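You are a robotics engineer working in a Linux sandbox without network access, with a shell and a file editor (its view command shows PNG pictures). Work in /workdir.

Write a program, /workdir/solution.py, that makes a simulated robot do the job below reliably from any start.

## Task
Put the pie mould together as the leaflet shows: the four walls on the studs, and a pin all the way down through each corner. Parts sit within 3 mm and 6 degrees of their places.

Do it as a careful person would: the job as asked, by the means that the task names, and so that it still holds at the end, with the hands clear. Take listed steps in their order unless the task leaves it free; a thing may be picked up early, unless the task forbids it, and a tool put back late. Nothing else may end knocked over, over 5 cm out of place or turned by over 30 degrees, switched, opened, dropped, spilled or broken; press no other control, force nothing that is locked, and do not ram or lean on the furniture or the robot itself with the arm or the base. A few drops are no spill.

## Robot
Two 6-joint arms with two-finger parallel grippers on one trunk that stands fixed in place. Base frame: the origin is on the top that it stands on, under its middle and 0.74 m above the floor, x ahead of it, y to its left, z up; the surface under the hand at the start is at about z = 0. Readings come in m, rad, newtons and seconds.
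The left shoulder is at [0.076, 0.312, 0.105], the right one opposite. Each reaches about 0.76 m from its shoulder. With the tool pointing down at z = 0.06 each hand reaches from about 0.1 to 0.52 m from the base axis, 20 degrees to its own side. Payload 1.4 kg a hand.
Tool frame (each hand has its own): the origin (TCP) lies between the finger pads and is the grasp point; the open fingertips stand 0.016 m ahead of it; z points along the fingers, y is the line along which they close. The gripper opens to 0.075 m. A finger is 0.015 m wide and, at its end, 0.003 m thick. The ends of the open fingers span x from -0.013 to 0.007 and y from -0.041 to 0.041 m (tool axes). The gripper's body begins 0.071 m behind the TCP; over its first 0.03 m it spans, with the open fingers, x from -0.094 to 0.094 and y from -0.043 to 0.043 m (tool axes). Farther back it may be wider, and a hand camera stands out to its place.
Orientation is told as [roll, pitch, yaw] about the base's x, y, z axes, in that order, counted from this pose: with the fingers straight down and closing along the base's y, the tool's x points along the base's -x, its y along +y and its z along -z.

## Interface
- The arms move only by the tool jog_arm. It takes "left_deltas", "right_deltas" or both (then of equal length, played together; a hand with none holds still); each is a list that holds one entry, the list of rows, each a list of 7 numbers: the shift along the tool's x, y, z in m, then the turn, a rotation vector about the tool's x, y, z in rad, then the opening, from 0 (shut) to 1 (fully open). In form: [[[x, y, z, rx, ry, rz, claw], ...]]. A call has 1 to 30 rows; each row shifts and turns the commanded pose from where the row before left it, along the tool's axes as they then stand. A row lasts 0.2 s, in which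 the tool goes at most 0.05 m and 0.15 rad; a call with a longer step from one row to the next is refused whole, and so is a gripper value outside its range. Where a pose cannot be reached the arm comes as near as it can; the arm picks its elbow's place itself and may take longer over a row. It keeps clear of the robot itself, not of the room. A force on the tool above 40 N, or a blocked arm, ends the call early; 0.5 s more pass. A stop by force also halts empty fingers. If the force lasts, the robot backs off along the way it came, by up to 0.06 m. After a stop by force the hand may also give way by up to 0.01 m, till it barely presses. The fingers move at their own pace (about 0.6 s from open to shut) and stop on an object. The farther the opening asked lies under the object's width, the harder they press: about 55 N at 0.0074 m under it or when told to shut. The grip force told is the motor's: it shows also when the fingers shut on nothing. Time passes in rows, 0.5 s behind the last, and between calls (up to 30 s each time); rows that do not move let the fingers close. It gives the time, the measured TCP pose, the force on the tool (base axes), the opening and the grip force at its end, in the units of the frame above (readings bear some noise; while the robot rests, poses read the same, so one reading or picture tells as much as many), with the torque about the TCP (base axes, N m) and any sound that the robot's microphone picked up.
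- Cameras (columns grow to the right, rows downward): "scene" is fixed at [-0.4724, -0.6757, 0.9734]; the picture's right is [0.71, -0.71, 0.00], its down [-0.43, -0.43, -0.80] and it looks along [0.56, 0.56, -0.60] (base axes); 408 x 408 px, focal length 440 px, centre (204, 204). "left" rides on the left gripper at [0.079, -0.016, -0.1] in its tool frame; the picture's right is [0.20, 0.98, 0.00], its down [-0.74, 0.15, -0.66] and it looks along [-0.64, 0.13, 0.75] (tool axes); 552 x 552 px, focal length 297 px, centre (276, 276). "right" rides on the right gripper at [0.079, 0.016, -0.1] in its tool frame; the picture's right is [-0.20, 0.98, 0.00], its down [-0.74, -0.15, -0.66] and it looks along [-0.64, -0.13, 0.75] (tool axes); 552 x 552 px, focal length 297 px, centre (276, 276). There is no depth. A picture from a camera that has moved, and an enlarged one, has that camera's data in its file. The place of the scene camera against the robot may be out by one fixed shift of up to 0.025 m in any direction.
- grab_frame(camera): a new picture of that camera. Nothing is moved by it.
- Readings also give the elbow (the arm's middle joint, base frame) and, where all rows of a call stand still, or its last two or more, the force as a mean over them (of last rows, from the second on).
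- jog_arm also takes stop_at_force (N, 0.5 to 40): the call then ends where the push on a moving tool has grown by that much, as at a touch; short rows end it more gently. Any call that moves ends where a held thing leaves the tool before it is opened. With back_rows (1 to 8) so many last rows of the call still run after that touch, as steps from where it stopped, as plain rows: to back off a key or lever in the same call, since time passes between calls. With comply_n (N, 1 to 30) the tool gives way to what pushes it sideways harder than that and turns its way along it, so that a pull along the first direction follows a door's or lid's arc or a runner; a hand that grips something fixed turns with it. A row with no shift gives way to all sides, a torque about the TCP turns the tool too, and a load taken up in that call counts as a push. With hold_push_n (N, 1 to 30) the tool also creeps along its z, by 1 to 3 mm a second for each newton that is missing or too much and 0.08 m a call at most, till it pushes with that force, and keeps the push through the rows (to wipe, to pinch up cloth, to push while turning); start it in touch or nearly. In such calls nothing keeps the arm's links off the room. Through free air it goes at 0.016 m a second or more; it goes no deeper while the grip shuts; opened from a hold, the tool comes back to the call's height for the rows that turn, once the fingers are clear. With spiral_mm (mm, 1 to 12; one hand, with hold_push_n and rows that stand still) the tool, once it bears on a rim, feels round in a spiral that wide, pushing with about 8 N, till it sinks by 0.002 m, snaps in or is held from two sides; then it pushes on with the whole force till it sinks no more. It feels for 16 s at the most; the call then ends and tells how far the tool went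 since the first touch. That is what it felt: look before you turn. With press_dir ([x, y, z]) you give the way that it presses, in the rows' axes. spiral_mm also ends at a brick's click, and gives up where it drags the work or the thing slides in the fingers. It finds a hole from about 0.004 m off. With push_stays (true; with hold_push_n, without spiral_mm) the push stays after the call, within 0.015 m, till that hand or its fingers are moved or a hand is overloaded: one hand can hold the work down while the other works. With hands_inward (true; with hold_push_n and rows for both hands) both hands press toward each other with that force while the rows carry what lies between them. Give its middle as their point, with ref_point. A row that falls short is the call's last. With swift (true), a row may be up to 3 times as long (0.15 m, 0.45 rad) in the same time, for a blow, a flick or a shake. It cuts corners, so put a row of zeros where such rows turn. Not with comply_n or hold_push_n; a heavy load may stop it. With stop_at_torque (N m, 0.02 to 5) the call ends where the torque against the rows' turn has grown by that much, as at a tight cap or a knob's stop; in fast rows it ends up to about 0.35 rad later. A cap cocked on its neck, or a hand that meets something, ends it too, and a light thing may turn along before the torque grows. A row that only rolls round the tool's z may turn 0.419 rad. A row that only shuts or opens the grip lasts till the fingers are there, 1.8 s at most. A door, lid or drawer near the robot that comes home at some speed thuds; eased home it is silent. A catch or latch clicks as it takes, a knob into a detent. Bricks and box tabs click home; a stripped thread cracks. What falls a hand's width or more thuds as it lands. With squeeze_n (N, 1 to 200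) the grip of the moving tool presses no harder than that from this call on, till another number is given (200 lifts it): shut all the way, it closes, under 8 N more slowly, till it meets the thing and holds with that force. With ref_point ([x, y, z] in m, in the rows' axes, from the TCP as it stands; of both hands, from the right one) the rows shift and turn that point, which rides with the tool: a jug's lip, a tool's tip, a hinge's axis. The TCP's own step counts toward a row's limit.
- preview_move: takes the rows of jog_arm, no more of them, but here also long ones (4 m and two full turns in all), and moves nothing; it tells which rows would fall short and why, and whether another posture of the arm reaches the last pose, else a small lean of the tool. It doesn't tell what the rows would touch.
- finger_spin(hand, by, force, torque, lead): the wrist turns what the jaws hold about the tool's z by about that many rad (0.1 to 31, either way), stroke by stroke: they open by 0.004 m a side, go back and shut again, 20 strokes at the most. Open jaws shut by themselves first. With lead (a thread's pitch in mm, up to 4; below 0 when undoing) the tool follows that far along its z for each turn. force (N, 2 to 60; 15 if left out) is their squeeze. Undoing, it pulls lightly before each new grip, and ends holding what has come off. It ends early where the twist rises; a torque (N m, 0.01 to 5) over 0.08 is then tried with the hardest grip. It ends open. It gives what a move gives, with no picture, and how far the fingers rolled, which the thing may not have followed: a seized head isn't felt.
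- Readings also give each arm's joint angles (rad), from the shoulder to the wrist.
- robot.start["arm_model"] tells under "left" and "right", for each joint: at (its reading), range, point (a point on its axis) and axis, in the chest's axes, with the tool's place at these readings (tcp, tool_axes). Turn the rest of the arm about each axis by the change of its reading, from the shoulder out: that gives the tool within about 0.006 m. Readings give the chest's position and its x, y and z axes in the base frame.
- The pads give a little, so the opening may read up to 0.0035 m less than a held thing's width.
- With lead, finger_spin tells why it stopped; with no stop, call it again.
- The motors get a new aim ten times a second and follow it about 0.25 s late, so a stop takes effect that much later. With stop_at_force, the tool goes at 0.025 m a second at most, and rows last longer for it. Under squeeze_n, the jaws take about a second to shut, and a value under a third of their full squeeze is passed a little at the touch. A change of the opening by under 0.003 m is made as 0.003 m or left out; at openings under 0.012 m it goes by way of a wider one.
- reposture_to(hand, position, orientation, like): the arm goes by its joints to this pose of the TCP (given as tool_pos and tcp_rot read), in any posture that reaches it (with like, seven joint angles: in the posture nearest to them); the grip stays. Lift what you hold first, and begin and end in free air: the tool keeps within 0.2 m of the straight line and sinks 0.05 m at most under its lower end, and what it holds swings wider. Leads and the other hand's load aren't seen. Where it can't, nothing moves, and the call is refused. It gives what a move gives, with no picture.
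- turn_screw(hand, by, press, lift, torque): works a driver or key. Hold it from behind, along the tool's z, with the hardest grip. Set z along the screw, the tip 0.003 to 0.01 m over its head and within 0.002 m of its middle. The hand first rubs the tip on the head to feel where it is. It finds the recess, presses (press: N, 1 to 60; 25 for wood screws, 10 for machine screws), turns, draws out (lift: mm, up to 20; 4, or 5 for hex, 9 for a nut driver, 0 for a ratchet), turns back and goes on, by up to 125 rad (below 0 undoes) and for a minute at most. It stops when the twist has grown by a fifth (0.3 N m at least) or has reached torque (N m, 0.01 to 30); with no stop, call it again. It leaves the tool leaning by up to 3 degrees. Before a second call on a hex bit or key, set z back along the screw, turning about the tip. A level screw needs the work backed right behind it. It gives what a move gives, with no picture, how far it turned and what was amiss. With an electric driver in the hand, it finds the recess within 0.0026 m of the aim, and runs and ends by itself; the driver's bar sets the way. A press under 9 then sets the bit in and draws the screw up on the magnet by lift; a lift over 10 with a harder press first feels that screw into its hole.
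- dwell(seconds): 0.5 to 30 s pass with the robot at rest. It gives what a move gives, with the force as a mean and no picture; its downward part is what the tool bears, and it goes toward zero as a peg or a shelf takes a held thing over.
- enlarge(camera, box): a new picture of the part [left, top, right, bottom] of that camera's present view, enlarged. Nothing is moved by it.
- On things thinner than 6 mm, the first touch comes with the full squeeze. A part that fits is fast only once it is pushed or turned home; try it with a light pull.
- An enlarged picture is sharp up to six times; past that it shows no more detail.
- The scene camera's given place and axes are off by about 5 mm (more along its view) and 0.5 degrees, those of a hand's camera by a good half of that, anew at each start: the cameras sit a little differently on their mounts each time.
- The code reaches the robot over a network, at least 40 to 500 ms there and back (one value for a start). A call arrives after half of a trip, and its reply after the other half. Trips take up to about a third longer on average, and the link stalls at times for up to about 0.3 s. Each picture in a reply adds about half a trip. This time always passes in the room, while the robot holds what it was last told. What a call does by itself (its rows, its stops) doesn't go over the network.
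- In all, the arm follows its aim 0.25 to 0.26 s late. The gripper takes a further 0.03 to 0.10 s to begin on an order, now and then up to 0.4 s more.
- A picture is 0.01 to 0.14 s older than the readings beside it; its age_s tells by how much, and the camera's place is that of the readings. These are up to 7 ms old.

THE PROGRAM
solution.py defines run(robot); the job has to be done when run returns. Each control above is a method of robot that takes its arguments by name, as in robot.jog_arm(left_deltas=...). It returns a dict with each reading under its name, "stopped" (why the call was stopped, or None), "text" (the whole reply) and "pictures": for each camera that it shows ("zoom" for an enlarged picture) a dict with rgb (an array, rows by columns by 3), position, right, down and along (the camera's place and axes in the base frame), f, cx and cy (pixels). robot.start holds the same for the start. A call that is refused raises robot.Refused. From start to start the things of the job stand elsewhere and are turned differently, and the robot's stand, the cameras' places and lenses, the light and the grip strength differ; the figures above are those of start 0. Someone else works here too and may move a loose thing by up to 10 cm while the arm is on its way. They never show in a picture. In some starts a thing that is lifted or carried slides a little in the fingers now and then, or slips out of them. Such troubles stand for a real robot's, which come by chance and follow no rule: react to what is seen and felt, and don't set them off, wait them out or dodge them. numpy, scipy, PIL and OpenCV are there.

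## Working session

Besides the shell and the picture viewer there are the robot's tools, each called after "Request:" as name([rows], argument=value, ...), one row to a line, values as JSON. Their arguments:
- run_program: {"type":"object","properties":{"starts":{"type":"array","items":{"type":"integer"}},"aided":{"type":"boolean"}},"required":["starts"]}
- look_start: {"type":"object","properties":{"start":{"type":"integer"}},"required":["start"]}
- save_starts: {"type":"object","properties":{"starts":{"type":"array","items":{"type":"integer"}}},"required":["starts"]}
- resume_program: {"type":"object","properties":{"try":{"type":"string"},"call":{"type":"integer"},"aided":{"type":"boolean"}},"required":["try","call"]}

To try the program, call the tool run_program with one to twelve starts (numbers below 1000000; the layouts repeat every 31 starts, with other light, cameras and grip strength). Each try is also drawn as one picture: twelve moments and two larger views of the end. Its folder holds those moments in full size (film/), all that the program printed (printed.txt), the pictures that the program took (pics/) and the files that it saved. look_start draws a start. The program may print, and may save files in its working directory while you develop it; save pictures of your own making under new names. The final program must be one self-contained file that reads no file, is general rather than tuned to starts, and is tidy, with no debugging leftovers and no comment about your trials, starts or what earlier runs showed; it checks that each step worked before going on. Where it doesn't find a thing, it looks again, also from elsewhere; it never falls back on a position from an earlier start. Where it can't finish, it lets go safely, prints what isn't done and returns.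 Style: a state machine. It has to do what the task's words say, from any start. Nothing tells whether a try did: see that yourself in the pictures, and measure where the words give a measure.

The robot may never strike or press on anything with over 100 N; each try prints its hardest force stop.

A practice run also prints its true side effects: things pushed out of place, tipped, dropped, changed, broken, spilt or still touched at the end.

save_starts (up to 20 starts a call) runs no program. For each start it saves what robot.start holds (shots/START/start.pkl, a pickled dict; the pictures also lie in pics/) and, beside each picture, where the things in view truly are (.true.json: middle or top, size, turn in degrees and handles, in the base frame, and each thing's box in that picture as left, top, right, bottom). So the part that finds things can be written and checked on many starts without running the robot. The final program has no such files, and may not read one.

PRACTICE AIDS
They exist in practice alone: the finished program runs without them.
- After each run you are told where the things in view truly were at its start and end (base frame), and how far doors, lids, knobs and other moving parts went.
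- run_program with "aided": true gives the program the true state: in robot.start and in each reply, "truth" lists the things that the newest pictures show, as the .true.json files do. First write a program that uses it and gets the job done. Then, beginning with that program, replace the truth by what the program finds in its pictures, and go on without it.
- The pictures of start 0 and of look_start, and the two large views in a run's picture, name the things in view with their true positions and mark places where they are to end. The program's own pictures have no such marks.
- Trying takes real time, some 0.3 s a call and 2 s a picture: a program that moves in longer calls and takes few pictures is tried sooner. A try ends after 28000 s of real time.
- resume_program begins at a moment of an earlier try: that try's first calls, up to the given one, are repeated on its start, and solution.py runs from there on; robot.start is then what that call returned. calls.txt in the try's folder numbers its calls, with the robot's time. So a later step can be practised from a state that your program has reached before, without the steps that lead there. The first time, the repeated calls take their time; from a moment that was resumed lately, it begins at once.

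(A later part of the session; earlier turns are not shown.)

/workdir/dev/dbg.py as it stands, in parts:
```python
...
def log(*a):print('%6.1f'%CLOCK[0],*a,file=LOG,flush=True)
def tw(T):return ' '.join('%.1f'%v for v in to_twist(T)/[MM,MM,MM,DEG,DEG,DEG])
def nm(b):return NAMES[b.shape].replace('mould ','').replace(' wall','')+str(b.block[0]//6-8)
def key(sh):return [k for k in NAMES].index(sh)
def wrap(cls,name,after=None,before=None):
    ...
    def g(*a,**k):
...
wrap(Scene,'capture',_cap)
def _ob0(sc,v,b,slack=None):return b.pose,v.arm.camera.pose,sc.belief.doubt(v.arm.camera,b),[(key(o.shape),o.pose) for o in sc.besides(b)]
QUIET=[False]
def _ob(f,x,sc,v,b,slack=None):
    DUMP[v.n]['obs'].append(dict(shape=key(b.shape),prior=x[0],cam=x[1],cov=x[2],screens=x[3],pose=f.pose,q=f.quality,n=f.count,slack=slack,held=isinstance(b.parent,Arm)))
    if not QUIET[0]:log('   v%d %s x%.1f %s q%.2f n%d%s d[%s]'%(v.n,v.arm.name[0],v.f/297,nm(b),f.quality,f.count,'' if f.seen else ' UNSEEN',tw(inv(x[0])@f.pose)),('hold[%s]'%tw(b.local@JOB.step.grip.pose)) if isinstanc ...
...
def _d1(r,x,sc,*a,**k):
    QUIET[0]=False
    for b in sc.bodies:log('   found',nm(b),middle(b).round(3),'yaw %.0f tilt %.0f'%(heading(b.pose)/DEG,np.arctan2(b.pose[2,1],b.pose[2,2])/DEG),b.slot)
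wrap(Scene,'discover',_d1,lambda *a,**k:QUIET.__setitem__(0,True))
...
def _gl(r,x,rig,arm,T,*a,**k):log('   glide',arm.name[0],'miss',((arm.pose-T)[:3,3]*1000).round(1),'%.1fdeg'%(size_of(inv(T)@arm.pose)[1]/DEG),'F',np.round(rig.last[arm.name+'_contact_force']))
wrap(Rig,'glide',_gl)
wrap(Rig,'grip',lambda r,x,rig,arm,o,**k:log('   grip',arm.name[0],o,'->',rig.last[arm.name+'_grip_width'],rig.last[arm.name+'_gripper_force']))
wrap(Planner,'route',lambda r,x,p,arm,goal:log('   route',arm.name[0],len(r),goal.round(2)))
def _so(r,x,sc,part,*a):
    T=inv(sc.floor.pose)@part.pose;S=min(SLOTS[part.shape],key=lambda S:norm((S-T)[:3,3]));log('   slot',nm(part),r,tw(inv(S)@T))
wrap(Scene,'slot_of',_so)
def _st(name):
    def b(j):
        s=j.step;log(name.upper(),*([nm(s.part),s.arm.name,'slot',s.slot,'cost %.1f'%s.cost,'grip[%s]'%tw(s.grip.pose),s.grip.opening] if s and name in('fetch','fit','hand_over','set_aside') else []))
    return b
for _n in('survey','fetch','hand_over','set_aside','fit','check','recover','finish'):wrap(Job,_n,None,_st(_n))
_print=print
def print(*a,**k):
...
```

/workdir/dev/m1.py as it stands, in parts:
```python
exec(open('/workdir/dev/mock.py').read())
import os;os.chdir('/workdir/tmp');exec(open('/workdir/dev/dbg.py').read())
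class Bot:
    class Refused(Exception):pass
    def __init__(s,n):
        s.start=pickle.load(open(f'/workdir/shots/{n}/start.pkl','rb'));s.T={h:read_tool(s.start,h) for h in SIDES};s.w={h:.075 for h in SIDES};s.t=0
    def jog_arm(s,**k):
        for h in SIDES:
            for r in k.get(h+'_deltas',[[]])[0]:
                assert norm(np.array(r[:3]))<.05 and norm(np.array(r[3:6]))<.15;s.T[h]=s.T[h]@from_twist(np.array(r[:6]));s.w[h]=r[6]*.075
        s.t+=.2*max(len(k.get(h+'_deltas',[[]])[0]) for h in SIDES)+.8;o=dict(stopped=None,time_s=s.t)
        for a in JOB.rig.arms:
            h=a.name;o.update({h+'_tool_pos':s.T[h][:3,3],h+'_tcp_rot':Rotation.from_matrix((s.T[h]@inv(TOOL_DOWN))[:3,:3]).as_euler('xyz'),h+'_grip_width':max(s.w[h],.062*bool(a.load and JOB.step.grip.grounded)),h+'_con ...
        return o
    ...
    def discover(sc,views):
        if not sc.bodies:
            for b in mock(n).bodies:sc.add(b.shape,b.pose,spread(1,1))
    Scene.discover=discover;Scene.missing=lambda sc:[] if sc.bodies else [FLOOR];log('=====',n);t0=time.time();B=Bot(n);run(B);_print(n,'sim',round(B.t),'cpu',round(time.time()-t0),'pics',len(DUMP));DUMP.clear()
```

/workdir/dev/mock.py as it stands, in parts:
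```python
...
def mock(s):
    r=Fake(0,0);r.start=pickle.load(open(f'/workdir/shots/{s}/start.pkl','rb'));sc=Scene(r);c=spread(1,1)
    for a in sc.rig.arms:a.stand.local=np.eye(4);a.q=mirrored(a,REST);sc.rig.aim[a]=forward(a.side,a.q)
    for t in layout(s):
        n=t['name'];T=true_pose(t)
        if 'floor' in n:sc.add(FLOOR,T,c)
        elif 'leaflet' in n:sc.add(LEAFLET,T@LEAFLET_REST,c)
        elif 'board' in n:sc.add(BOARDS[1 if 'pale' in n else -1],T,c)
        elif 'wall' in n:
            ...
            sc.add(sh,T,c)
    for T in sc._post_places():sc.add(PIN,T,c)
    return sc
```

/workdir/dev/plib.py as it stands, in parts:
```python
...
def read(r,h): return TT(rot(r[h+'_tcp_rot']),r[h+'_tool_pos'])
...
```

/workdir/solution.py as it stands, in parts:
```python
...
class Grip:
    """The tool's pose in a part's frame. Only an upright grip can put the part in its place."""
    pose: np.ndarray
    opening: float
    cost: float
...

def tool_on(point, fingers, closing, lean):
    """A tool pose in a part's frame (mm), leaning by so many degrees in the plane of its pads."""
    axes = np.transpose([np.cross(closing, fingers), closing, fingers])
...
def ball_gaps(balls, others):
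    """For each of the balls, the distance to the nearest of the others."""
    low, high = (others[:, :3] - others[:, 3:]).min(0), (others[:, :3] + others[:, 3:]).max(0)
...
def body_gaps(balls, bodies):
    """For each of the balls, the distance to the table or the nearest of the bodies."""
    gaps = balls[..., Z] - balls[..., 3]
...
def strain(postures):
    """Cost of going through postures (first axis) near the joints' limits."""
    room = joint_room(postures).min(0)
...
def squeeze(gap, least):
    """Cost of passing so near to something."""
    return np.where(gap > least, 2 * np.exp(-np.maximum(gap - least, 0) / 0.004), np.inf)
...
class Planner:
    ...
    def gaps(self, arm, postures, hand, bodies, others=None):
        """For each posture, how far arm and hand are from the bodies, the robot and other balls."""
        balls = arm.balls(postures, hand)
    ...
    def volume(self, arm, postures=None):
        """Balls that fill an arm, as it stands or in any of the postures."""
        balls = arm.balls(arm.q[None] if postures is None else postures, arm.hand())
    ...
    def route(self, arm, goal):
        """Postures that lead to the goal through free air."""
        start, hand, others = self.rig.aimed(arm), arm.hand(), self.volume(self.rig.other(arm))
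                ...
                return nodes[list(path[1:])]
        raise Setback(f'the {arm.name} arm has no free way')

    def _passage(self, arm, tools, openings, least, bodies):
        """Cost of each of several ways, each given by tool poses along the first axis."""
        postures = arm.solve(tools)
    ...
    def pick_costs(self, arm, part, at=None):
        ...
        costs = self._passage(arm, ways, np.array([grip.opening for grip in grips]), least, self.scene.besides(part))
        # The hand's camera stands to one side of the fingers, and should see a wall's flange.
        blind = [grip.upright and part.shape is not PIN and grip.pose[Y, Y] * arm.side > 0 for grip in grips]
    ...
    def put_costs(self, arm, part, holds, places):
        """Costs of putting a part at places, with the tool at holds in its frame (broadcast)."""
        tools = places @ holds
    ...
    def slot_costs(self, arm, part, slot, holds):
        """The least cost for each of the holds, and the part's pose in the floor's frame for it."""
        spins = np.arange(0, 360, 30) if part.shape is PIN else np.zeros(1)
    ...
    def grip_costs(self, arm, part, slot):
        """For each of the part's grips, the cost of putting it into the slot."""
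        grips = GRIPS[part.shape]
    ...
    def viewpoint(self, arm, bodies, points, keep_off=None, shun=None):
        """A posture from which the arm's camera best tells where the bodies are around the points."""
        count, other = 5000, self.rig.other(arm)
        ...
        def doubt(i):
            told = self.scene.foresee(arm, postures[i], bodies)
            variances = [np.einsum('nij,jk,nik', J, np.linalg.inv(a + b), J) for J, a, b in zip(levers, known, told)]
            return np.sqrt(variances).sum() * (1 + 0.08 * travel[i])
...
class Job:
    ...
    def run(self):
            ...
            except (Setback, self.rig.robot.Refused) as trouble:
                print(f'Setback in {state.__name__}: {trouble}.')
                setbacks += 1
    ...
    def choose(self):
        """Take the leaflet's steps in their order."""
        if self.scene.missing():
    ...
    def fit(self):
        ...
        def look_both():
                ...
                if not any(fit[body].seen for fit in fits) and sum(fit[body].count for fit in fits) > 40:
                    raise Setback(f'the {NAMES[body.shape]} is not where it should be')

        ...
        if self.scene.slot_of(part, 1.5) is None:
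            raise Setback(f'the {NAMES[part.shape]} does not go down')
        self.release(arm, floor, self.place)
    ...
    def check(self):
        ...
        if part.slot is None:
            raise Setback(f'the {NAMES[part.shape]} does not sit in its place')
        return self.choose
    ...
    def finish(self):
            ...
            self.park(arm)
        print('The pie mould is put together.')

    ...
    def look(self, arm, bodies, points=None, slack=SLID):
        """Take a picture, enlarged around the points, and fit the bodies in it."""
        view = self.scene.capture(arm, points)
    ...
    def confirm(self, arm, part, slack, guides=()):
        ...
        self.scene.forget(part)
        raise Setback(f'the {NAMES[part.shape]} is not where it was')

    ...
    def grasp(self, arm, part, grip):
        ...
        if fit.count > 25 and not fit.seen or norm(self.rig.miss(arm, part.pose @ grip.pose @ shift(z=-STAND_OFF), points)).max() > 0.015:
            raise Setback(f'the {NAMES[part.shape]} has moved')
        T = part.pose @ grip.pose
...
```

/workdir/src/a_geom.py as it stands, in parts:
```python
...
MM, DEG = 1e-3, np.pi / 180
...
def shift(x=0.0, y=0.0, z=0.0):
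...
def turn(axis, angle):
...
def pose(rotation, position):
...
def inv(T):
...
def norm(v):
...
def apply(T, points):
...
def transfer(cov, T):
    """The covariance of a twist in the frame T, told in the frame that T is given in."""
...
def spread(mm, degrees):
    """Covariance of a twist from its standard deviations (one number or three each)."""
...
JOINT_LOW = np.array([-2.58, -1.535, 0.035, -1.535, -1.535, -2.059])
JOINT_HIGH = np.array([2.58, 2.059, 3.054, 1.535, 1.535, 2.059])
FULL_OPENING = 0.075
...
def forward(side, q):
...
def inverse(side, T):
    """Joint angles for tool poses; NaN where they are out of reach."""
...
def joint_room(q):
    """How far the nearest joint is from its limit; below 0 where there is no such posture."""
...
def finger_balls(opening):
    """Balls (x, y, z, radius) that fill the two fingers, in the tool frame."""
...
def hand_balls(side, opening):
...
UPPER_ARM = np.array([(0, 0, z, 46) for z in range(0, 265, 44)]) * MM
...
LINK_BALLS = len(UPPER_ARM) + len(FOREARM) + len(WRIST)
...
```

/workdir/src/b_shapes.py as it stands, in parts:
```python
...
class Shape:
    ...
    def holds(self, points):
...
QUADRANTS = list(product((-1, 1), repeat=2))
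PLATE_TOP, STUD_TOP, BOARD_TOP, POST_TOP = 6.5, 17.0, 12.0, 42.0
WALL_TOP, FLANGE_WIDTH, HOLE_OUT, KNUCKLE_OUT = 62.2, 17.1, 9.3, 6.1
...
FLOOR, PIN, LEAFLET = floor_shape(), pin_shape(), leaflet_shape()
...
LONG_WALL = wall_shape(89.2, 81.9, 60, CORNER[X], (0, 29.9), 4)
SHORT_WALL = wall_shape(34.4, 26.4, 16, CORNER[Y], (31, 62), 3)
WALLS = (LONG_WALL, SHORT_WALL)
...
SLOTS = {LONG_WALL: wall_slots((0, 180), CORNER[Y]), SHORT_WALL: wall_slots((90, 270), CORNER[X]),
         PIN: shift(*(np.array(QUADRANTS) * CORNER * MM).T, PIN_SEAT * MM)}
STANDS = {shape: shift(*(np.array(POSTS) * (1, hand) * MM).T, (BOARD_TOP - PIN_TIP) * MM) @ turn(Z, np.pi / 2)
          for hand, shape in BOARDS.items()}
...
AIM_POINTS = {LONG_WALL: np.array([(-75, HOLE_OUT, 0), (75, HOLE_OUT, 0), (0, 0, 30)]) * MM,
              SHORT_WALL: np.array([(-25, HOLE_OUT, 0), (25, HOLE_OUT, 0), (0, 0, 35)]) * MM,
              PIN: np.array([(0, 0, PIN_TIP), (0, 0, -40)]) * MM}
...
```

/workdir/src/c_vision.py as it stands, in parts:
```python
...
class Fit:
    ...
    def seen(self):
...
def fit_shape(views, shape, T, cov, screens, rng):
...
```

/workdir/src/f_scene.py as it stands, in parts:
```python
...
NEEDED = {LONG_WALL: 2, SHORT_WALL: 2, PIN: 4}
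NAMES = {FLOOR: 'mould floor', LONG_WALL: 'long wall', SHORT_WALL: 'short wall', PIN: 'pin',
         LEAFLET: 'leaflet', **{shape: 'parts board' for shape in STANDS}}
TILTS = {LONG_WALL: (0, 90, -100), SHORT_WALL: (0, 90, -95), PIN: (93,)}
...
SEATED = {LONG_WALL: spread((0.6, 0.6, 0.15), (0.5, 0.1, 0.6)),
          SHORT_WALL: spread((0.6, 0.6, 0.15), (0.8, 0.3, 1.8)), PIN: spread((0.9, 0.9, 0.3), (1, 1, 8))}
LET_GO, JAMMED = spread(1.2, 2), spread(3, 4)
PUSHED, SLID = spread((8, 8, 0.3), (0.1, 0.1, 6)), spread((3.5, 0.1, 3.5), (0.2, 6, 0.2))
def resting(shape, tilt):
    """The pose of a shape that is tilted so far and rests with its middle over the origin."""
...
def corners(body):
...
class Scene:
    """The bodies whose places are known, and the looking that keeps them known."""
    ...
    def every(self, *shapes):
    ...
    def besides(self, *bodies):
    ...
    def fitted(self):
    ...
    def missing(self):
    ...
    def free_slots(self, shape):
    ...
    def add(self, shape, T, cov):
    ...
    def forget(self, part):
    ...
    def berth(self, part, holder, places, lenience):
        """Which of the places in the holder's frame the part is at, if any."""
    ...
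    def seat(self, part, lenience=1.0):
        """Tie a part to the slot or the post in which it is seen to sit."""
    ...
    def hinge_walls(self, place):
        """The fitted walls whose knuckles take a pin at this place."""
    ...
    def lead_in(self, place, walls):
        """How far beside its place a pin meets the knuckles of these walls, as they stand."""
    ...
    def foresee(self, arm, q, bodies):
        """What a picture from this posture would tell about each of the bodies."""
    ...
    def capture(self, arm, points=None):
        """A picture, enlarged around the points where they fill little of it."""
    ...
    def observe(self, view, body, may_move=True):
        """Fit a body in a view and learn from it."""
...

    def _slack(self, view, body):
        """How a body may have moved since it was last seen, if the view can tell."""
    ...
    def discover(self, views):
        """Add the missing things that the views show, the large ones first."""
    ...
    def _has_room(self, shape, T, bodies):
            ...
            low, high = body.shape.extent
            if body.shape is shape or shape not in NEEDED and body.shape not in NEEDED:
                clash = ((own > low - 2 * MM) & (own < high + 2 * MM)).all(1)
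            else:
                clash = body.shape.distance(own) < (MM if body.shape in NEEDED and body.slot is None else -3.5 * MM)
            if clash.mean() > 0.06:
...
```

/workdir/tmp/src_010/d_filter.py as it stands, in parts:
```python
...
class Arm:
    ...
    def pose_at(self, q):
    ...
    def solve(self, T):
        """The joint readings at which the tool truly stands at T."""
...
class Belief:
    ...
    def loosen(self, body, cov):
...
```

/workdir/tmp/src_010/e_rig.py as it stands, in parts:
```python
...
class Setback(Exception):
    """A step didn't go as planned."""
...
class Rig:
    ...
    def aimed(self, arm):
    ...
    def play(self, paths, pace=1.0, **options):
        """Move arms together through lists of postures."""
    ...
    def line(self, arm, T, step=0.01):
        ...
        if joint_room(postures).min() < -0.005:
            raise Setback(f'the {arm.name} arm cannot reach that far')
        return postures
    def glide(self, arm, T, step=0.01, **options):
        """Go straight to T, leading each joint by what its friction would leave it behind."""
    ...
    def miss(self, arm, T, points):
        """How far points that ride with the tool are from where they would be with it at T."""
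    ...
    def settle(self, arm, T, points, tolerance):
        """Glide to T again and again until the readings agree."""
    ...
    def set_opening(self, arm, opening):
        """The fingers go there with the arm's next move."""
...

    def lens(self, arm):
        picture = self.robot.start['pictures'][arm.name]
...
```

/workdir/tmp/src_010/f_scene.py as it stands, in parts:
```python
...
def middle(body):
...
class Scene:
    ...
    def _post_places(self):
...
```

```bash
cd /workdir; python - <<'E'
p='src/f_scene.py';s=open(p).read()
s=s.replace('''            if body.shape is shape or shape not in NEEDED and body.shape not in NEEDED:
''','''            if body.shape is shape or (body.slot is None and (shape in NEEDED) == (body.shape in NEEDED)):
''').replace("clash = body.shape.distance(own) < (MM if body.shape in NEEDED and body.slot is None else -3.5 * MM)","clash = body.shape.distance(own) < -3.5 * MM")
open(p,'w').write(s)
E
cat > src/g_plan.py <<'E'


# ------------------------------------------------------------------ ways to hold the parts

@dataclass(eq=False)
class Grip:
    """The tool's pose in a part's frame. Only an upright grip can put the part in its place."""
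    pose: np.ndarray
    opening: float
    cost: float
    upright: bool = False
    grounded: bool = False  # the fingertips go down until they touch what the part lies on
    width: float = 3 * MM


def tool_on(point, fingers, closing, lean):
    """A tool pose in a part's frame (mm), leaning by so many degrees in the plane of its pads."""
    axes = np.transpose([np.cross(closing, fingers), closing, fingers])
    return pose(Rotation.from_matrix(axes), np.multiply(point, MM)) @ turn(Y, lean * DEG)


def wall_grips(shape, places):
    """By the rim from above; for a lying wall, by the flange or from foot to rim."""
    grips, tip = [], shift(z=-16 * MM)
    for x, way in product(places, (-1, 1)):
        for lean, depth, opening in product((15, 0, -15, -30, -45), (26, 19), (0.034, 0.018)):
            T = tool_on((x, 0.4, WALL_TOP - depth * np.cos(lean * DEG)), (0, 0, -1), (0, way, 0), lean)
            cost = abs(x) / 60 + abs(lean) / 45 + (26 - depth) / 20 + (0.034 - opening) * 50
            grips.append(Grip(T @ tip, opening, cost, upright=True))
        for lean in (0, -20):
            T = tool_on((x, 4.5, 1.5), (0, -1, 0), (0, 0, way), lean)
            grips.append(Grip(T @ tip, 0.024, abs(x) / 60 + abs(lean) / 30))
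        for side, roll, depth, lean in product((-1, 1), (0, 5, 10), (0, 3, 6), (0, -20)):
            T = tool_on((x, 0.8 + side * depth, WALL_TOP), (0, side, 0), (0, 0, way), lean)
            rim = shift(x * MM, 0, WALL_TOP * MM)
            T = rim @ turn(X, side * roll * DEG) @ shift(z=-WALL_TOP * MM / 2) @ inv(rim) @ T
            cost = 0.6 + abs(x) / 60 + abs(lean) / 30 + (6 - depth) / 6 + abs(roll - 5 * (side + 1)) / 20
            grips.append(Grip(T @ tip, FULL_OPENING, cost, grounded=True, width=WALL_TOP * MM))
    return [grip for grip in grips if knuckle_room(shape, grip) > 3.5 * MM]


def knuckle_room(shape, grip):
    balls = carry(grip.pose, np.vstack([finger_balls(grip.opening), finger_balls(grip.width)]))
    return (shape.distance(balls[:, :3], [2, 3, 5, 6]) - balls[:, 3]).min()


def pin_grips():
    """By the ring from above; for a lying pin, by the shaft."""
    grips = []
    for way, lean in product((-1, 1), (15, 0, -15, -30, -45)):
        T = tool_on((0, 0, 0), (0, 0, -1), (0, way, 0), lean) @ shift(2.5 * MM, 0, -8.5 * MM)
        grips.append(Grip(T, 0.026, abs(lean) / 45, upright=True))
    for way, side, lean, depth in product((-1, 1), (-1, 1), (0, -20), (-1, 1)):
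        T = tool_on((0, side * depth, -27), (0, side, 0), (way, 0, 0), lean) @ shift(z=-16 * MM)
        grips.append(Grip(T, 0.03, abs(lean) / 30 + (1 - depth) / 4, grounded=True))
    return grips


GRIPS = {LONG_WALL: wall_grips(LONG_WALL, (-40, -20, 0, 20, 40)),
         SHORT_WALL: wall_grips(SHORT_WALL, (-14, -7, 0, 7, 14)), PIN: pin_grips()}


# ------------------------------------------------------------------ planning

REST = np.array([0.8, -0.5, 1.85, 1.45, 0, 0])
POLE_RADIUS, LINK_MARGIN, ROUTE_MARGIN = 0.055, 0.012, 0.025
STAND_OFF, RELEASE, DETOUR = 0.05, 0.02, 8.0
LIFT = {LONG_WALL: 0.055, SHORT_WALL: 0.055, PIN: 0.065}
HOVER = {LONG_WALL: 0.07, SHORT_WALL: 0.08, PIN: 0.085}


def mirrored(arm, q):
    return q * (arm.side, 1, 1, 1, arm.side, arm.side)


def backed(T, *shares):
    """The tool drawn back along its fingers by shares of the stand-off, along a new first axis."""
    return np.array([T @ shift(z=-share * STAND_OFF) for share in shares])


def ball_gaps(balls, others):
    """For each of the balls, the distance to the nearest of the others."""
    low, high = (others[:, :3] - others[:, 3:]).min(0), (others[:, :3] + others[:, 3:]).max(0)
    gaps = norm(balls[..., :3] - np.clip(balls[..., :3], low, high)) - balls[..., 3]
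    near = gaps < 0.05
    gaps[near] = (cdist(balls[near][:, :3], others[:, :3]) - others[:, 3]).min(1) - balls[near][:, 3]
    return gaps


def body_gaps(balls, bodies):
    """For each of the balls, the distance to the table or the nearest of the bodies."""
    gaps = balls[..., Z] - balls[..., 3]
    for body in bodies:
        own = apply(inv(body.pose), balls[..., :3].reshape(-1, 3)).reshape(balls[..., :3].shape)
        distance = norm(own - np.clip(own, *body.shape.extent))
        near = distance - balls[..., 3] < 0.04
        distance[near] = body.shape.distance(own[near])
        gaps = np.minimum(gaps, distance - balls[..., 3])
    return gaps


def strain(postures):
    """Cost of going through postures (first axis) near the joints' limits."""
    room = joint_room(postures).min(0)
    return np.where(room > 0.025, 1.5 * np.exp(-np.maximum(room, 0) / 0.1), np.inf)


def squeeze(gap, least):
    """Cost of passing so near to something."""
    return np.where(gap > least, 2 * np.exp(-np.maximum(gap - least, 0) / 0.004), np.inf)


@dataclass
class Step:
    """Which arm takes which part, by which grip, to which slot."""
    cost: float
    part: Body
    slot: int
    arm: Arm
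    grip: Grip


class Planner:
    """Chooses grips, places and viewpoints, and finds free ways between postures."""

    def __init__(self, scene):
        self.scene, self.rig, self.rng = scene, scene.rig, scene.rng

    def gaps(self, arm, postures, hand, bodies, others=None):
        """For each posture, how far arm and hand are from the bodies, the robot and other balls."""
        balls = arm.balls(postures, hand)
        balls[:, :LINK_BALLS, 3] += LINK_MARGIN
        upper, balls = balls[:, :len(UPPER_ARM)], balls[:, len(UPPER_ARM):]
        gaps = np.minimum(body_gaps(balls, bodies), norm(balls[..., :2]) - balls[..., 3] - POLE_RADIUS)
        if others is not None:
            gaps = np.minimum(gaps, ball_gaps(balls, others))
        hand = balls[:, LINK_BALLS - len(UPPER_ARM)::2, None]
        own = norm(hand[..., :3] - upper[:, None, :, :3]) - hand[..., 3] - UPPER_ARM[:, 3]
        return np.minimum(gaps.min(1), own.min((1, 2), initial=1))

    def volume(self, arm, postures=None):
        """Balls that fill an arm, as it stands or in any of the postures."""
        balls = arm.balls(arm.q[None] if postures is None else postures, arm.hand())
        balls[:, :LINK_BALLS, 3] += LINK_MARGIN
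        return balls.reshape(-1, 4)

    def route(self, arm, goal):
        """Postures that lead to the goal through free air."""
        start, hand, others = self.rig.aimed(arm), arm.hand(), self.volume(self.rig.other(arm))
        bodies, ends = self.scene.besides(arm.load), np.array([start, goal])
        tools, end_gaps = forward(arm.side, ends), self.gaps(arm, ends, hand, bodies, others)
        nodes = np.vstack([
            *inverse(arm.side, np.array([shift(z=0.04) @ tools, shift(z=0.09) @ tools, tools @ shift(z=-0.06)])),
            ends - (0, 0.3, 0, 0, 0, 0), np.where((1, 0, 0, 0, 1, 1), ends, REST), mirrored(arm, REST),
            np.linspace(start, goal, 40) + self.rng.normal((0, -0.3, 0, 0, 0, 0), 0.35, (40, 6))])
        nodes = nodes[joint_room(nodes) > 0.01]
        nodes = np.vstack([ends, nodes[self.gaps(arm, nodes, hand, bodies, others) > ROUTE_MARGIN]])
        lengths = cdist(*[nodes * (3, 3, 2.5, 1.5, 1.5, 0.8)] * 2)

        @lru_cache(None)
        def is_free(i, j):
            postures = np.linspace(nodes[i], nodes[j], int(lengths[i, j] / 0.08) + 3)
            away = norm(forward(arm.side, postures)[:, None, :3, 3] - tools[:, :3, 3])
            margin = np.minimum(ROUTE_MARGIN, (0.8 * end_gaps - 0.001 + 0.2 * away).min(1))
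            return (self.gaps(arm, postures, hand, bodies, others) > margin).all()

        paths = [(0, *stops, 1) for count in range(3) for stops in permutations(range(2, len(nodes)), count)]
        for path in sorted(paths, key=lambda path: lengths[path[:-1], path[1:]].sum()):
            if all(is_free(i, j) for i, j in zip(path, path[1:])):
                return nodes[list(path[1:])]
        raise Setback(f'the {arm.name} arm has no free way')

    def _passage(self, arm, tools, openings, least, bodies):
        """Cost of each of several ways, each given by tool poses along the first axis."""
        postures = arm.solve(tools)
        costs = strain(postures)
        for opening in set(openings[costs < np.inf]):
            these = np.flatnonzero((costs < np.inf) & (openings == opening))
            gaps = self.gaps(arm, postures[:, these].reshape(-1, 6), hand_balls(arm.side, opening), bodies)
            gaps = gaps.reshape(len(tools), -1).min(0)
            costs[these] += squeeze(gaps, least[these]) * np.where(least[these] > 0, 1, 0.2)
        return costs

    def pick_costs(self, arm, part, at):
        """For each of the part's grips, the cost of picking it up from this pose."""
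        grips = GRIPS[part.shape]
        tools = at @ np.array([grip.pose for grip in grips])
        ways = np.array([*backed(tools, 0, 0.5, 1), shift(z=LIFT[part.shape]) @ tools])
        least = np.array([-1.5 * MM if grip.grounded else 1.5 * MM for grip in grips])
        openings = np.array([grip.opening for grip in grips])
        costs = self._passage(arm, ways, openings, least, self.scene.besides(part))
        # The hand's camera stands to one side of the fingers, and should see a wall's flange.
        blind = [grip.upright and part.shape in WALLS and grip.pose[Y, Y] * arm.side > 0 for grip in grips]
        costs += np.array([grip.cost for grip in grips]) + 0.2 * np.array(blind)
        return np.where(tools[:, Z, Z] < -0.5, costs, np.inf)

    def put_costs(self, arm, part, holds, places):
        """Costs of putting a part at places, with the tool at holds in its frame (broadcast)."""
        tools = places @ holds
        size, tools = tools.shape[:-2], tools.reshape(-1, 4, 4)
        ways, each = np.array([*backed(tools, 0, 1), shift(z=HOVER[part.shape]) @ tools]), np.ones(len(tools))
        return self._passage(arm, ways, RELEASE * each, 2 * MM * each, self.scene.besides(part)).reshape(size)

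    def slot_costs(self, arm, part, slot, holds):
        """The least cost for each of the holds, and the part's pose in the floor's frame for it."""
        spins = np.arange(0, 360, 30) if part.shape is PIN else np.zeros(1)
        places = SLOTS[part.shape][slot] @ turn(Z, spins * DEG)
        costs = self.put_costs(arm, part, holds[:, None], self.scene.floor.pose @ places)
        costs += 4 * (spins % 180 > 0)
        return costs.min(1), places[costs.argmin(1)]

    def grip_costs(self, arm, part, slot):
        """For each of the part's grips, the cost of putting it into the slot."""
        grips = GRIPS[part.shape]
        upright = np.array([grip.upright for grip in grips])
        costs = np.full(len(grips), np.inf)
        costs[upright] = self.slot_costs(arm, part, slot, np.array([grip.pose for grip in grips])[upright])[0]
        return costs

    def steps(self, parts, slots):
        """For each part and slot the possible steps, cheapest first; some need a new grip on the way."""
        grips, steps = GRIPS[parts[0].shape], {pair: [] for pair in product(parts, slots)}
        detours = np.array([DETOUR if grip.upright else DETOUR + 3 for grip in grips])
        for arm in self.rig.arms:
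            puts = {slot: np.minimum(self.grip_costs(arm, parts[0], slot), detours) for slot in slots}
            picks = {part: self.pick_costs(arm, part, part.pose) for part in parts}
            for (part, slot), own in steps.items():
                own += [Step(cost, part, slot, arm, grip)
                        for cost, grip in zip(picks[part] + puts[slot], grips) if cost < np.inf]
                own.sort(key=lambda step: step.cost)
        return steps

    def next_step(self, parts, slots):
        """Share the slots out among the parts, and begin with the easiest."""
        steps = self.steps(parts, slots)
        table = np.array([[min([99] + [step.cost for step in steps[part, slot]]) for slot in slots]
                          for part in parts])
        i, j = min(zip(*linear_sum_assignment(table)), key=lambda pair: table[pair])
        for step in steps[parts[i], slots[j]][:12]:
            if step.grip.upright or self.meeting(step, step.grip.pose):
                return step
        raise Setback(f'no hand can get at the {NAMES[parts[i].shape]}')

    def meeting(self, step, hold):
        """A posture in which the step's arm can pass the part on, and the other hand's grip for it."""
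        giver, taker, part = step.arm, self.rig.other(step.arm), step.part
        giving = hand_balls(giver.side, step.grip.width)
        leaving = np.vstack([carry(hold, giving),
                             *carry(backed(hold, 0, 0.4), hand_balls(giver.side, step.grip.width + 0.012))])
        postures = self.rng.uniform(JOINT_LOW, JOINT_HIGH, (60000, 6))
        places = giver.pose_at(postures) @ inv(hold)
        near = (abs(places[:, :3, 3] - (0.34, 0, 0.2)) < (0.14, 0.22, 0.1)).all(1)
        postures, places = postures[near], places[near]
        effort = strain(giver.solve(backed(places @ hold, 0, 1))) + 5 * places[:, Z, 3]
        options = []
        for grip, put in zip(GRIPS[part.shape], self.grip_costs(taker, part, step.slot)):
            if grip.upright:
                way = backed(grip.pose, 0, 0.4, 1)
                taking = np.vstack([carry(way, hand_balls(taker.side, gap)) for gap in (grip.opening, grip.width)])
                cost = grip.cost + min(put, DETOUR) + squeeze(ball_gaps(taking, leaving).min(), 4 * MM)
                if cost < np.inf:
                    costs = cost + effort + strain(taker.solve(places @ way[:, None]))
                    options += [(costs[i], i, grip) for i in np.argsort(costs)[:12] if costs[i] < np.inf]
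        bodies, laden = self.scene.besides(part), np.vstack([giving, carry(inv(hold), part.shape.balls)])
        for _, i, grip in sorted(options, key=lambda option: option[0])[:150]:
            own, theirs = giver.solve(backed(places[i] @ hold, 0, 1)), taker.solve(backed(places[i] @ grip.pose, 0, 1))
            taking = hand_balls(taker.side, grip.opening)
            gaps = [self.gaps(giver, own, laden, bodies, taker.balls(theirs[0], taking)[:LINK_BALLS]),
                    self.gaps(taker, theirs, taking, bodies, giver.balls(own[0], giving)[:LINK_BALLS])]
            if np.min(gaps) > 0.03:
                return postures[i], grip
        return None

    def spare_place(self, step):
        """Where to put the held part down, if possible so that a new grip can take it to its slot."""
        arm, part, count = step.arm, step.part, 3000
        hold, others = inv(part.local), self.scene.besides(part)
        rests = [resting(part.shape, tilt) for tilt in (0, *TILTS[part.shape], -TILTS[PIN][0])]
        rest = min(rests, key=lambda T: (T @ hold)[Z, Z])
        x, y, angle = self.rng.uniform((0.17, -0.42, 0), (0.5, 0.42, 2 * np.pi), (count, 3)).T
        places = shift(x, y) @ turn(Z, angle) @ rest
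        for board in self.scene.every(*STANDS):
            on = (abs(apply(inv(board.pose) @ places, part.shape.corners)[..., :2]) < 0.12).all((1, 2))
            places[on, Z, 3] += board.pose[Z, 3] + BOARD_TOP * MM
        places = places[strain(arm.solve(places @ hold)[None]) < 0.5]
        around = np.vstack([apply(inv(rest) @ shift(0.012 * i, 0.012 * j, 5 * MM) @ rest, part.shape.points[::12])
                            for i, j in QUADRANTS])
        places = places[body_gaps(carry(places, np.insert(around, 3, 0, 1)), others).min(1) > 2 * MM][:60]
        costs = self.put_costs(arm, part, hold, places)
        puts = {each: self.grip_costs(each, part, step.slot) for each in self.rig.arms}
        for i in np.flatnonzero(costs < 1.5):
            anew = min((self.pick_costs(each, part, places[i]) + puts[each]).min() for each in puts)
            costs[i] += min(anew, 2 * DETOUR) - 3 * DETOUR
        if not (costs < np.inf).any():
            raise Setback(f'there is no room to put the {NAMES[part.shape]} down')
        return places[costs.argmin()]

    def viewpoint(self, arm, bodies, points, keep_off=None, shun=()):
        """A posture from which the arm's camera best tells where the bodies are around the points."""
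        other = self.rig.other(arm)
        around, down, roll, up, far = self.rng.uniform((0, 105, 0, 10, 0.17), (360, 170, 360, 28, 0.38), (5000, 5)).T
        cameras = (shift(*points.mean(0)) @ turn(Z, around * DEG) @ turn(Y, down * DEG) @ shift(z=-far)
                   @ turn(Z, roll * DEG) @ turn(X, -up * DEG))
        postures = arm.solve(cameras @ inv(arm.camera.local))
        usable = joint_room(postures) > 0.04
        for place in shun:
            usable &= norm(cameras[:, :3, 3] - place) > 0.12
        postures = postures[usable]
        travel = norm((postures - arm.q) * (1, 1, 1, 0.7, 0.7, 0.4))
        order = np.argsort(travel + self.rng.uniform(0, 2, len(travel)))[:250]
        gaps = self.gaps(arm, postures[order], arm.hand(), self.scene.besides(arm.load), self.volume(other, keep_off))
        known = [np.linalg.inv(spread(4, 4)) + 0.3 * told * (other.load is not None)
                 for told in self.scene.foresee(other, other.q, bodies)]
        levers = [np.concatenate([np.tile(np.eye(3), (len(points), 1, 1)),
                                  np.cross(apply(inv(body.pose), points)[:, None], np.eye(3))], 2) for body in bodies]

        def doubt(i):
            told = self.scene.foresee(arm, postures[i], bodies)
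            variances = [np.einsum('nij,jk,nik', J, np.linalg.inv(a + b), J) for J, a, b in zip(levers, known, told)]
            return np.sqrt(variances).sum() * (1 + 0.08 * travel[i])

        order = order[gaps > 0.035][:45]
        return postures[min(order, key=doubt)] if len(order) else None
E
cat > src/h_job.py <<'E'


# ------------------------------------------------------------------ the job, as a state machine

SURVEY = np.array([(-0.8, -0.25, 1.75, 1.45, 0.0, 0.0), (-0.03, -0.22, 1.63, 1.4, 0.76, -1.82),
                   (0.79, -0.56, 2.08, 1.47, 0.76, -1.83), (0.95, -0.2, 1.76, 1.49, 0.61, -1.37),
                   (0.01, -0.29, 1.7, 1.48, -0.69, 1.58), (-0.31, -0.06, 1.67, 1.46, -0.69, 1.86),
                   (-0.92, -0.36, 1.52, 1.47, -0.32, 1.81)])
# Heights over its place at which a part is lined up by eye, how closely, and how it goes on down.
PAUSES = {LONG_WALL: (0.018,), SHORT_WALL: (0.04, 0.016), PIN: (0.062,)}
ALIGNED = {LONG_WALL: 0.9 * MM, SHORT_WALL: 0.9 * MM, PIN: 1.2 * MM}
PRESS = 0.003
DESCENT = {LONG_WALL: (-PRESS,), SHORT_WALL: (-PRESS,), PIN: (0.038, 0.012, -PRESS)}
FINGER_POINTS = np.array([(0, 0, 0.016), (0.02, 0, 0), (-0.02, 0, 0)])
MOST_SETBACKS = 8


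class Job:
    """The states are the methods from survey to give_up; each returns the next one."""

    def __init__(self, robot):
        self.scene = Scene(robot)
        self.rig, self.belief, self.planner = self.scene.rig, self.scene.belief, Planner(self.scene)
        self.step, self.place, self.searches = None, None, 0

    def run(self):
        state, setbacks = self.survey, 0
        while state and setbacks < MOST_SETBACKS + 4:
            try:
                state = state()
            except (Setback, self.rig.robot.Refused) as trouble:
                print(f'Setback in {state.__name__}: {trouble}.')
                setbacks += 1
                state = self.recover if setbacks < MOST_SETBACKS else self.give_up
        undone = [f'{len(self.scene.free_slots(shape))} of {count} {NAMES[shape]}s'
                  for shape, count in NEEDED.items() if self.scene.free_slots(shape)]
        print('Not in place: ' + ', '.join(undone) if undone else 'The pie mould is put together.')

    def survey(self):
        """Look over the whole table with both hands' cameras, from other places each time."""
        arms, views = self.rig.arms, []
        if self.scene.bodies:
            for arm in arms:
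                self.park(arm)
        else:
            self.rig.play({arm: [np.minimum(arm.q, arm.q - (0, 0.3, 0, 0, 0, 0))] for arm in arms})
        for arm in arms:
            self.rig.set_opening(arm, 0)
        for q in SURVEY + (REST - SURVEY) * self.scene.rng.uniform(0, 0.25 * min(self.searches, 1), SURVEY.shape):
            self.rig.play({arm: [mirrored(arm, q)] for arm in arms})
            views += [self.scene.capture(arm) for arm in arms]
        self.rig.play({arm: [mirrored(arm, REST)] for arm in arms})
        self.searches += 1
        self.scene.discover(views)
        return self.inspect if self.scene.fitted() else self.choose

    def choose(self):
        """Take the leaflet's steps in their order."""
        if self.scene.missing() and self.searches < 2:
            return self.survey
        for shape in NEEDED:
            slots = self.scene.free_slots(shape)
            parts = [part for part in self.scene.every(shape) if part.slot is None]
            if slots and not parts:
                self.searches = 1
                raise Setback(f'a {NAMES[shape]} is not to be seen')
            if slots:
                self.step = self.planner.next_step(parts, slots)
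                return self.fetch
        return self.inspect

    def fetch(self):
        """Look closely at the part, take it and lift it."""
        part, arm = self.step.part, self.step.arm
        self.park(self.rig.other(arm))
        if not self.spot(arm, part, corners(part)):
            self.lose(part)
        self.step = self.planner.next_step([part], [self.step.slot])
        arm = self.step.arm
        self.park(self.rig.other(arm))
        self.grasp(arm, part, self.step.grip)
        self.rig.glide(arm, shift(z=LIFT[part.shape]) @ arm.pose)
        return self.carry

    def carry(self):
        """See how the part sits in the fingers, and decide what the hand can do with it."""
        arm, part = self.step.arm, self.step.part
        if not (self.look(arm, [part], corners(part))[part].seen or self.spot(self.rig.other(arm), part, corners(part))):
            return self.set_aside
        if not self.step.grip.upright:
            return self.hand_over
        options = []
        for slot in self.scene.free_slots(part.shape):
            costs, places = self.planner.slot_costs(arm, part, slot, inv(part.local)[None])
            options.append((costs[0] + 5 * (slot != self.step.slot), slot, places[0]))
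        cost, slot, self.place = min(options, key=lambda option: option[0])
        if cost == np.inf or (slot != self.step.slot and part.shape in WALLS and cost > DETOUR):
            return self.set_aside
        self.step.slot = slot
        return self.line_up

    def hand_over(self):
        """Pass a part that was lying to the other hand, which takes it from its top."""
        giver, part, width = self.step.arm, self.step.part, self.step.grip.width
        taker, meeting = self.rig.other(giver), self.planner.meeting(self.step, inv(part.local))
        if meeting is None:
            return self.set_aside
        posture, grip = meeting
        self.park(taker)
        self.travel(giver, posture)
        self.look(giver, [part])
        if not self.spot(taker, part, corners(part)):
            return self.set_aside
        self.grasp(taker, part, grip)
        self.step.arm, self.step.grip = taker, grip
        self.let_go(giver, width + 0.016)
        self.park(giver)
        return self.carry

    def set_aside(self):
        """Put the part down on a free spot, to take it anew."""
        self.put_down()
        return self.choose

    def line_up(self):
        """Bring the part over its place and line it up there, watched by both cameras."""
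        arm, part, floor = self.step.arm, self.step.part, self.scene.floor
        helper, pauses = self.rig.other(arm), PAUSES[part.shape]
        guides = [floor] + (self.scene.hinge_walls(self.place) if part.shape is PIN else [])
        for wall in guides[1:]:
            self.belief.loosen(wall, SEATED[wall.shape] / 2)
        self.travel(arm, arm.solve(self.tool_over(HOVER[part.shape])))
        self.look(arm, guides + [part])
        if self.misalignment(HOVER[part.shape]) > 0.015:
            return self.carry
        self.rig.glide(arm, self.tool_over(pauses[0] + 0.004))
        lane = arm.solve(np.array([*backed(self.tool_over(0), 0, 1), self.tool_over(0.04)]))
        self.rig.settle(arm, self.tool_over(pauses[0]), self.aim_points(), ALIGNED[part.shape])
        if not self.spot(helper, part, apply(part.pose, AIM_POINTS[part.shape]), guides, lane):
            raise Setback(f'the {NAMES[part.shape]} is not to be seen in the fingers')
        self.look(arm, guides + [part], apply(part.pose, AIM_POINTS[part.shape]))
        for height in pauses:
            for attempt in range(4):
                if self.misalignment(height) > 0.015:
                    raise Setback(f'the {NAMES[part.shape]} or the mould has moved')
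                if self.misalignment(height) < ALIGNED[part.shape] and (attempt or height == pauses[0]):
                    break
                self.rig.settle(arm, self.tool_over(height), self.aim_points(), 0.6 * MM)
                self.watch_both(guides)
        return self.lower

    def lower(self):
        """Lower the part into its place, and let go once it is down."""
        arm, part, floor = self.step.arm, self.step.part, self.scene.floor
        for height in DESCENT[part.shape]:
            self.rig.glide(arm, self.tool_over(height), 0.004)
            if self.rig.miss(arm, self.tool_over(height), self.aim_points())[:, Z].mean() > 0.008:
                raise Setback(f'the {NAMES[part.shape]} does not go down')
        self.belief.loosen(floor, PUSHED / 150)
        if part.shape in WALLS:
            self.watch_both([floor])
            if self.scene.berth(part, floor, SLOTS[part.shape], 1.5) is None:
                raise Setback(f'the {NAMES[part.shape]} does not sit on the studs')
        self.belief.put(part, floor, self.place, LET_GO)
        self.let_go(arm, RELEASE)
        return self.check

    def check(self):
        """See that the part sits in its place now that the fingers are off it."""
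        part, helper = self.step.part, self.rig.other(self.step.arm)
        if self.look(helper, [self.scene.floor, part], corners(part))[part].seen:
            self.scene.seat(part)
        if part.slot is None:
            self.examine(helper, part)
        return self.choose

    def inspect(self):
        """Go over all fitted parts again."""
        floor, doubtful = self.scene.floor, self.scene.fitted()
        for arm in self.rig.arms:
            if doubtful:
                self.park(self.rig.other(arm))
                points = np.vstack([corners(part) for part in doubtful])
                self.watch(arm, doubtful, points)
                view = self.scene.capture(arm, points)
                self.scene.observe(view, floor)
                doubtful = [part for part in doubtful if not self.scene.still_sits(view, part)]
        for part in doubtful:
            part.slot = None
            self.examine(max(self.rig.arms, key=lambda arm: arm.side * part.pose[Y, 3]), part)
        return self.choose if any(map(self.scene.free_slots, NEEDED)) else self.finish

    def finish(self):
        """Take the hands clear."""
        for arm in self.rig.arms:
            self.park(arm)

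    def recover(self):
        """Get clear of everything, and go on with what the hands still hold."""
        self.get_clear()
        return self.carry if any(arm.load for arm in self.rig.arms) else self.choose

    def give_up(self):
        self.get_clear()
        if any(arm.load for arm in self.rig.arms):
            self.put_down()
        return self.finish

    # Looks that the states share.

    def look(self, arm, bodies, points=None):
        """Take a picture, enlarged around the points, and fit the bodies in it."""
        view = self.scene.capture(arm, points)
        return {body: self.scene.observe(view, body) for body in bodies}

    def watch(self, arm, bodies, points, keep_off=None, shun=()):
        self.rig.set_opening(arm, 0)
        posture = self.planner.viewpoint(arm, bodies, points, keep_off, shun)
        if posture is not None:
            self.travel(arm, posture)

    def spot(self, arm, part, points, guides=(), keep_off=None):
        """Look at a part, from elsewhere too if need be, and tell whether it was seen."""
        bodies, shun = [*guides, part], []
        holder = [part.parent] if part.parent in self.scene.bodies and part.parent not in guides else []
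        for attempt in range(3):
            self.watch(arm, bodies, points, keep_off, shun)
            if self.look(arm, holder + bodies, None if attempt == 1 else points)[part].seen:
                return True
            shun.append(arm.camera.pose[:3, 3])
        return False

    def watch_both(self, guides):
        arm, part = self.step.arm, self.step.part
        points = apply(part.pose, AIM_POINTS[part.shape])
        fits = [self.look(each, guides + [part], points) for each in (self.rig.other(arm), arm)]
        for body in (self.scene.floor, part):
            if not any(fit[body].seen for fit in fits):
                raise Setback(f'the {NAMES[body.shape]} is not where it should be')

    def examine(self, arm, part):
        """Look closely at a part that should sit in its place."""
        self.park(self.rig.other(arm))
        for _ in range(2):
            if not self.spot(arm, part, corners(part)):
                self.lose(part)
            self.scene.seat(part)
            if part.slot is not None:
                return
        raise Setback(f'the {NAMES[part.shape]} does not sit in its place')

    def lose(self, part):
        self.scene.forget(part)
        self.searches = 0
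        raise Setback(f'the {NAMES[part.shape]} is not where it was')

    # Moves that the states share.

    def tool_over(self, height):
        """The tool's pose with the held part at this height over its place."""
        part = self.step.part
        walls = [wall for wall in self.scene.hinge_walls(self.place)
                 if part.shape is PIN and (wall.shape is SHORT_WALL or height < 0.03)]
        aside = self.scene.lead_in(self.place, walls)
        return self.scene.floor.pose @ shift(*aside, height) @ self.place @ inv(part.local)

    def aim_points(self):
        return apply(self.step.part.local, AIM_POINTS[self.step.part.shape])

    def misalignment(self, height):
        return norm(self.rig.miss(self.step.arm, self.tool_over(height), self.aim_points())[:, :2]).max()

    def travel(self, arm, goal):
        """Go through free air, and send an idle other arm out of the way if need be."""
        if joint_room(goal) < 0:
            raise Setback(f'the {arm.name} arm cannot reach that far')
        other = self.rig.other(arm)
        may_yield = other.load is None and not np.array_equal(goal, mirrored(arm, REST))
        if may_yield and self.planner.gaps(arm, goal[None], arm.hand(), [], self.planner.volume(other)) < 0.03:
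            self.park(other)
        try:
            path = self.planner.route(arm, goal)
        except Setback:
            if not may_yield:
                raise
            self.park(other)
            path = self.planner.route(arm, goal)
        self.rig.play({arm: np.repeat(path, 2, 0)}, 0.6 if arm.load else 1.0)

    def park(self, arm):
        if norm(self.rig.aimed(arm) - mirrored(arm, REST)) > 0.05:
            self.travel(arm, mirrored(arm, REST))

    def grasp(self, arm, part, grip):
        """Come at the part along the fingers, look once more, and shut them on it."""
        self.rig.set_opening(arm, grip.opening)
        self.travel(arm, arm.solve(part.pose @ grip.pose @ shift(z=-STAND_OFF)))
        fit, T = self.look(arm, [part])[part], part.pose @ grip.pose
        off = norm(self.rig.miss(arm, T @ shift(z=-STAND_OFF), FINGER_POINTS)).max()
        if off > 0.015 or (fit.count > 25 and fit.quality < 0.33):
            raise Setback(f'the {NAMES[part.shape]} has moved')
        self.rig.settle(arm, T @ shift(z=-0.032), FINGER_POINTS, 1.5 * MM)
        self.rig.glide(arm, T @ shift(z=PRESS * grip.grounded), 0.006)
        if not grip.grounded:
            self.rig.settle(arm, T, FINGER_POINTS, 1.2 * MM)
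        self.rig.grip(arm, 0)
        if not self.rig.holds(arm) or abs(self.rig.width[arm] - grip.width) > 5 * MM:
            grip.cost += 0.5
            self.let_go(arm, grip.opening)
            raise Setback(f'the fingers missed the {NAMES[part.shape]}')
        doubt = spread((2.5, 1.5, 4), (7, 4, 3)) if grip.grounded else spread((2.5, 0.6, 2.5), (2, 3, 1.5))
        self.belief.put(part, arm, inv(grip.pose), transfer(doubt, grip.pose))
        arm.load, self.rig.other(arm).load = part, None

    def let_go(self, arm, opening):
        arm.load = None
        self.rig.grip(arm, opening)
        self.rig.glide(arm, arm.pose @ shift(z=-STAND_OFF))

    def put_down(self):
        arm, part = self.step.arm, self.step.part
        place = self.planner.spare_place(self.step)
        self.travel(arm, arm.solve(shift(z=HOVER[part.shape]) @ place @ inv(part.local)))
        self.spot(self.rig.other(arm), part, corners(part))
        self.rig.settle(arm, shift(z=0.012) @ place @ inv(part.local), self.aim_points(), 1.5 * MM)
        self.rig.glide(arm, shift(z=-PRESS) @ place @ inv(part.local), 0.004)
        self.belief.put(part, None, place, spread(2, 2))
        self.let_go(arm, self.step.grip.width + RELEASE)

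    def get_clear(self):
        """Open empty hands and draw them back, then lift what is held out of harm's way."""
        for arm in sorted(self.rig.arms, key=lambda arm: arm.load is not None):
            if arm.load and not self.rig.holds(arm):
                part, arm.load = arm.load, None
                self.lose(part)
            if arm.load is None and self.rig.holds(arm):
                self.rig.grip(arm, self.rig.width[arm] + RELEASE)
            if self.planner.gaps(arm, arm.q[None], arm.hand(), self.scene.besides(arm.load)) < 0.012:
                ways = shift(z=np.array([0.07, 0.035])) @ arm.pose if arm.load else backed(arm.pose, 1, 0.5)
                for way in ways[joint_room(arm.solve(ways)) > 0.01][:1]:
                    self.rig.glide(arm, way)


def run(robot):
    Job(robot).run()
E
python - <<'E'
p='src/f_scene.py';s=open(p).read()
s=s.replace('''    def _slack(self, view, body):''','''    def still_sits(self, view, part):
        """Whether the view shows a fitted part in its slot, and fits it no better elsewhere."""
        view.pose, screens = view.arm.camera.pose, self.besides(part)
        cov = self.belief.doubt(view.arm.camera, part) + SEATED[part.shape]
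        seated, jammed = (fit_shape([view], part.shape, part.pose, doubt, screens, self.rng)
                          for doubt in (cov, cov + JAMMED))
        return seated.seen and jammed.quality < seated.quality + 0.07

    def _slack(self, view, body):''')
open(p,'w').write(s)
p='src/e_rig.py';s=open(p).read()
s=s.replace('''    def lens(self, arm):''','''    def holds(self, arm):
        return self.claw[arm] == 0 and self.width[arm] > 1.2 * MM

    def lens(self, arm):''')
open(p,'w').write(s)
p='dev/dbg.py';s=open(p).read()
s=s.replace("def _ob0(sc,v,b,slack=None):return b.pose,v.arm.camera.pose,sc.belief.doubt(v.arm.camera,b),[(key(o.shape),o.pose) for o in sc.besides(b)]","def _ob0(sc,v,b,slack=None):return b.pose,v.arm.camera.pose,sc.belief.doubt(v.arm.camera,b),[(key(o.shape),o.pose) for o in sc.besides(b)],[(key(o.shape),o.local) for o in sc.fitted()]")
s=s.replace("screens=x[3],","screens=x[3],fitted=x[4],")
s=s.replace("middle(b).round(3)","corners(b).mean(0).round(3)").replace("/DEG),b.slot)","/DEG),b.slot,'on',b.parent and nm(b.parent))")
i=s.index("def _so(");j=s.index("def _st(")
s=s[:i]+'''def _so(r,x,sc,part,holder,places,*a):
    if holder.shape is FLOOR and not QUIET[0]:T=inv(holder.pose)@part.pose;S=min(places,key=lambda S:norm((S-T)[:3,3]));log('   berth',nm(part),r,tw(inv(S)@T))
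wrap(Scene,'berth',_so)
wrap(Scene,'still_sits',lambda r,x,sc,v,p:log('   sits',v.n,nm(p),r))
'''+s[j:]
s=s.replace("('fetch','fit','hand_over','set_aside')","('fetch','line_up','hand_over','set_aside')").replace("('survey','fetch','hand_over','set_aside','fit','check','recover','finish')","('survey','fetch','hand_over','set_aside','line_up','lower','check','inspect','recover','give_up','finish')")
s=s.replace("wrap(Rig,'glide',_gl)","wrap(Rig,'glide',_gl)\nwrap(Job,'grasp',None,lambda j,arm,part,g:log('  grasp',arm.name,nm(part),'grip[%s]'%tw(g.pose),g.opening,'up' if g.upright else 'gnd' if g.grounded else 'flange'))")
open(p,'w').write(s)
p='dev/m1.py';s=open(p).read()
s=s.replace("max(s.w[h],.062*bool(a.load and JOB.step.grip.grounded))","max(s.w[h],G.get(a,0))").replace("class Bot:","G={}\nwrap(Job,'grasp',None,lambda j,arm,part,g:G.__setitem__(arm,g.width))\nwrap(Job,'let_go',None,lambda j,arm,o:G.__setitem__(arm,0))\nScene.still_sits=lambda *a:True\nclass Bot:")
s=s.replace("for b in mock(n).bodies:sc.add(b.shape,b.pose,spread(1,1))","for b in mock(n).bodies:sc.add(b.shape,b.pose,spread(1,1))\n            for b in sc.every(PIN):sc.seat(b)")
open(p,'w').write(s)
p='dev/mock.py';s=open(p).read()
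s=s.replace("for T in sc._post_places():sc.add(PIN,T,c)","for b in sc.every(*STANDS):\n        for T in b.pose@STANDS[b.shape]:sc.add(PIN,T,c)")
open(p,'w').write(s)
E
./mk.sh; time python dev/m1.py 1 0 3; grep -c . tmp/log.txt
```

```text
The pie mould is put together.
1 sim 363 cpu 42 pics 83
The pie mould is put together.
0 sim 393 cpu 46 pics 87
The pie mould is put together.
3 sim 385 cpu 47 pics 87
1016
real	2m19.065s
user	2m6.960s
sys	0m8.218s
```

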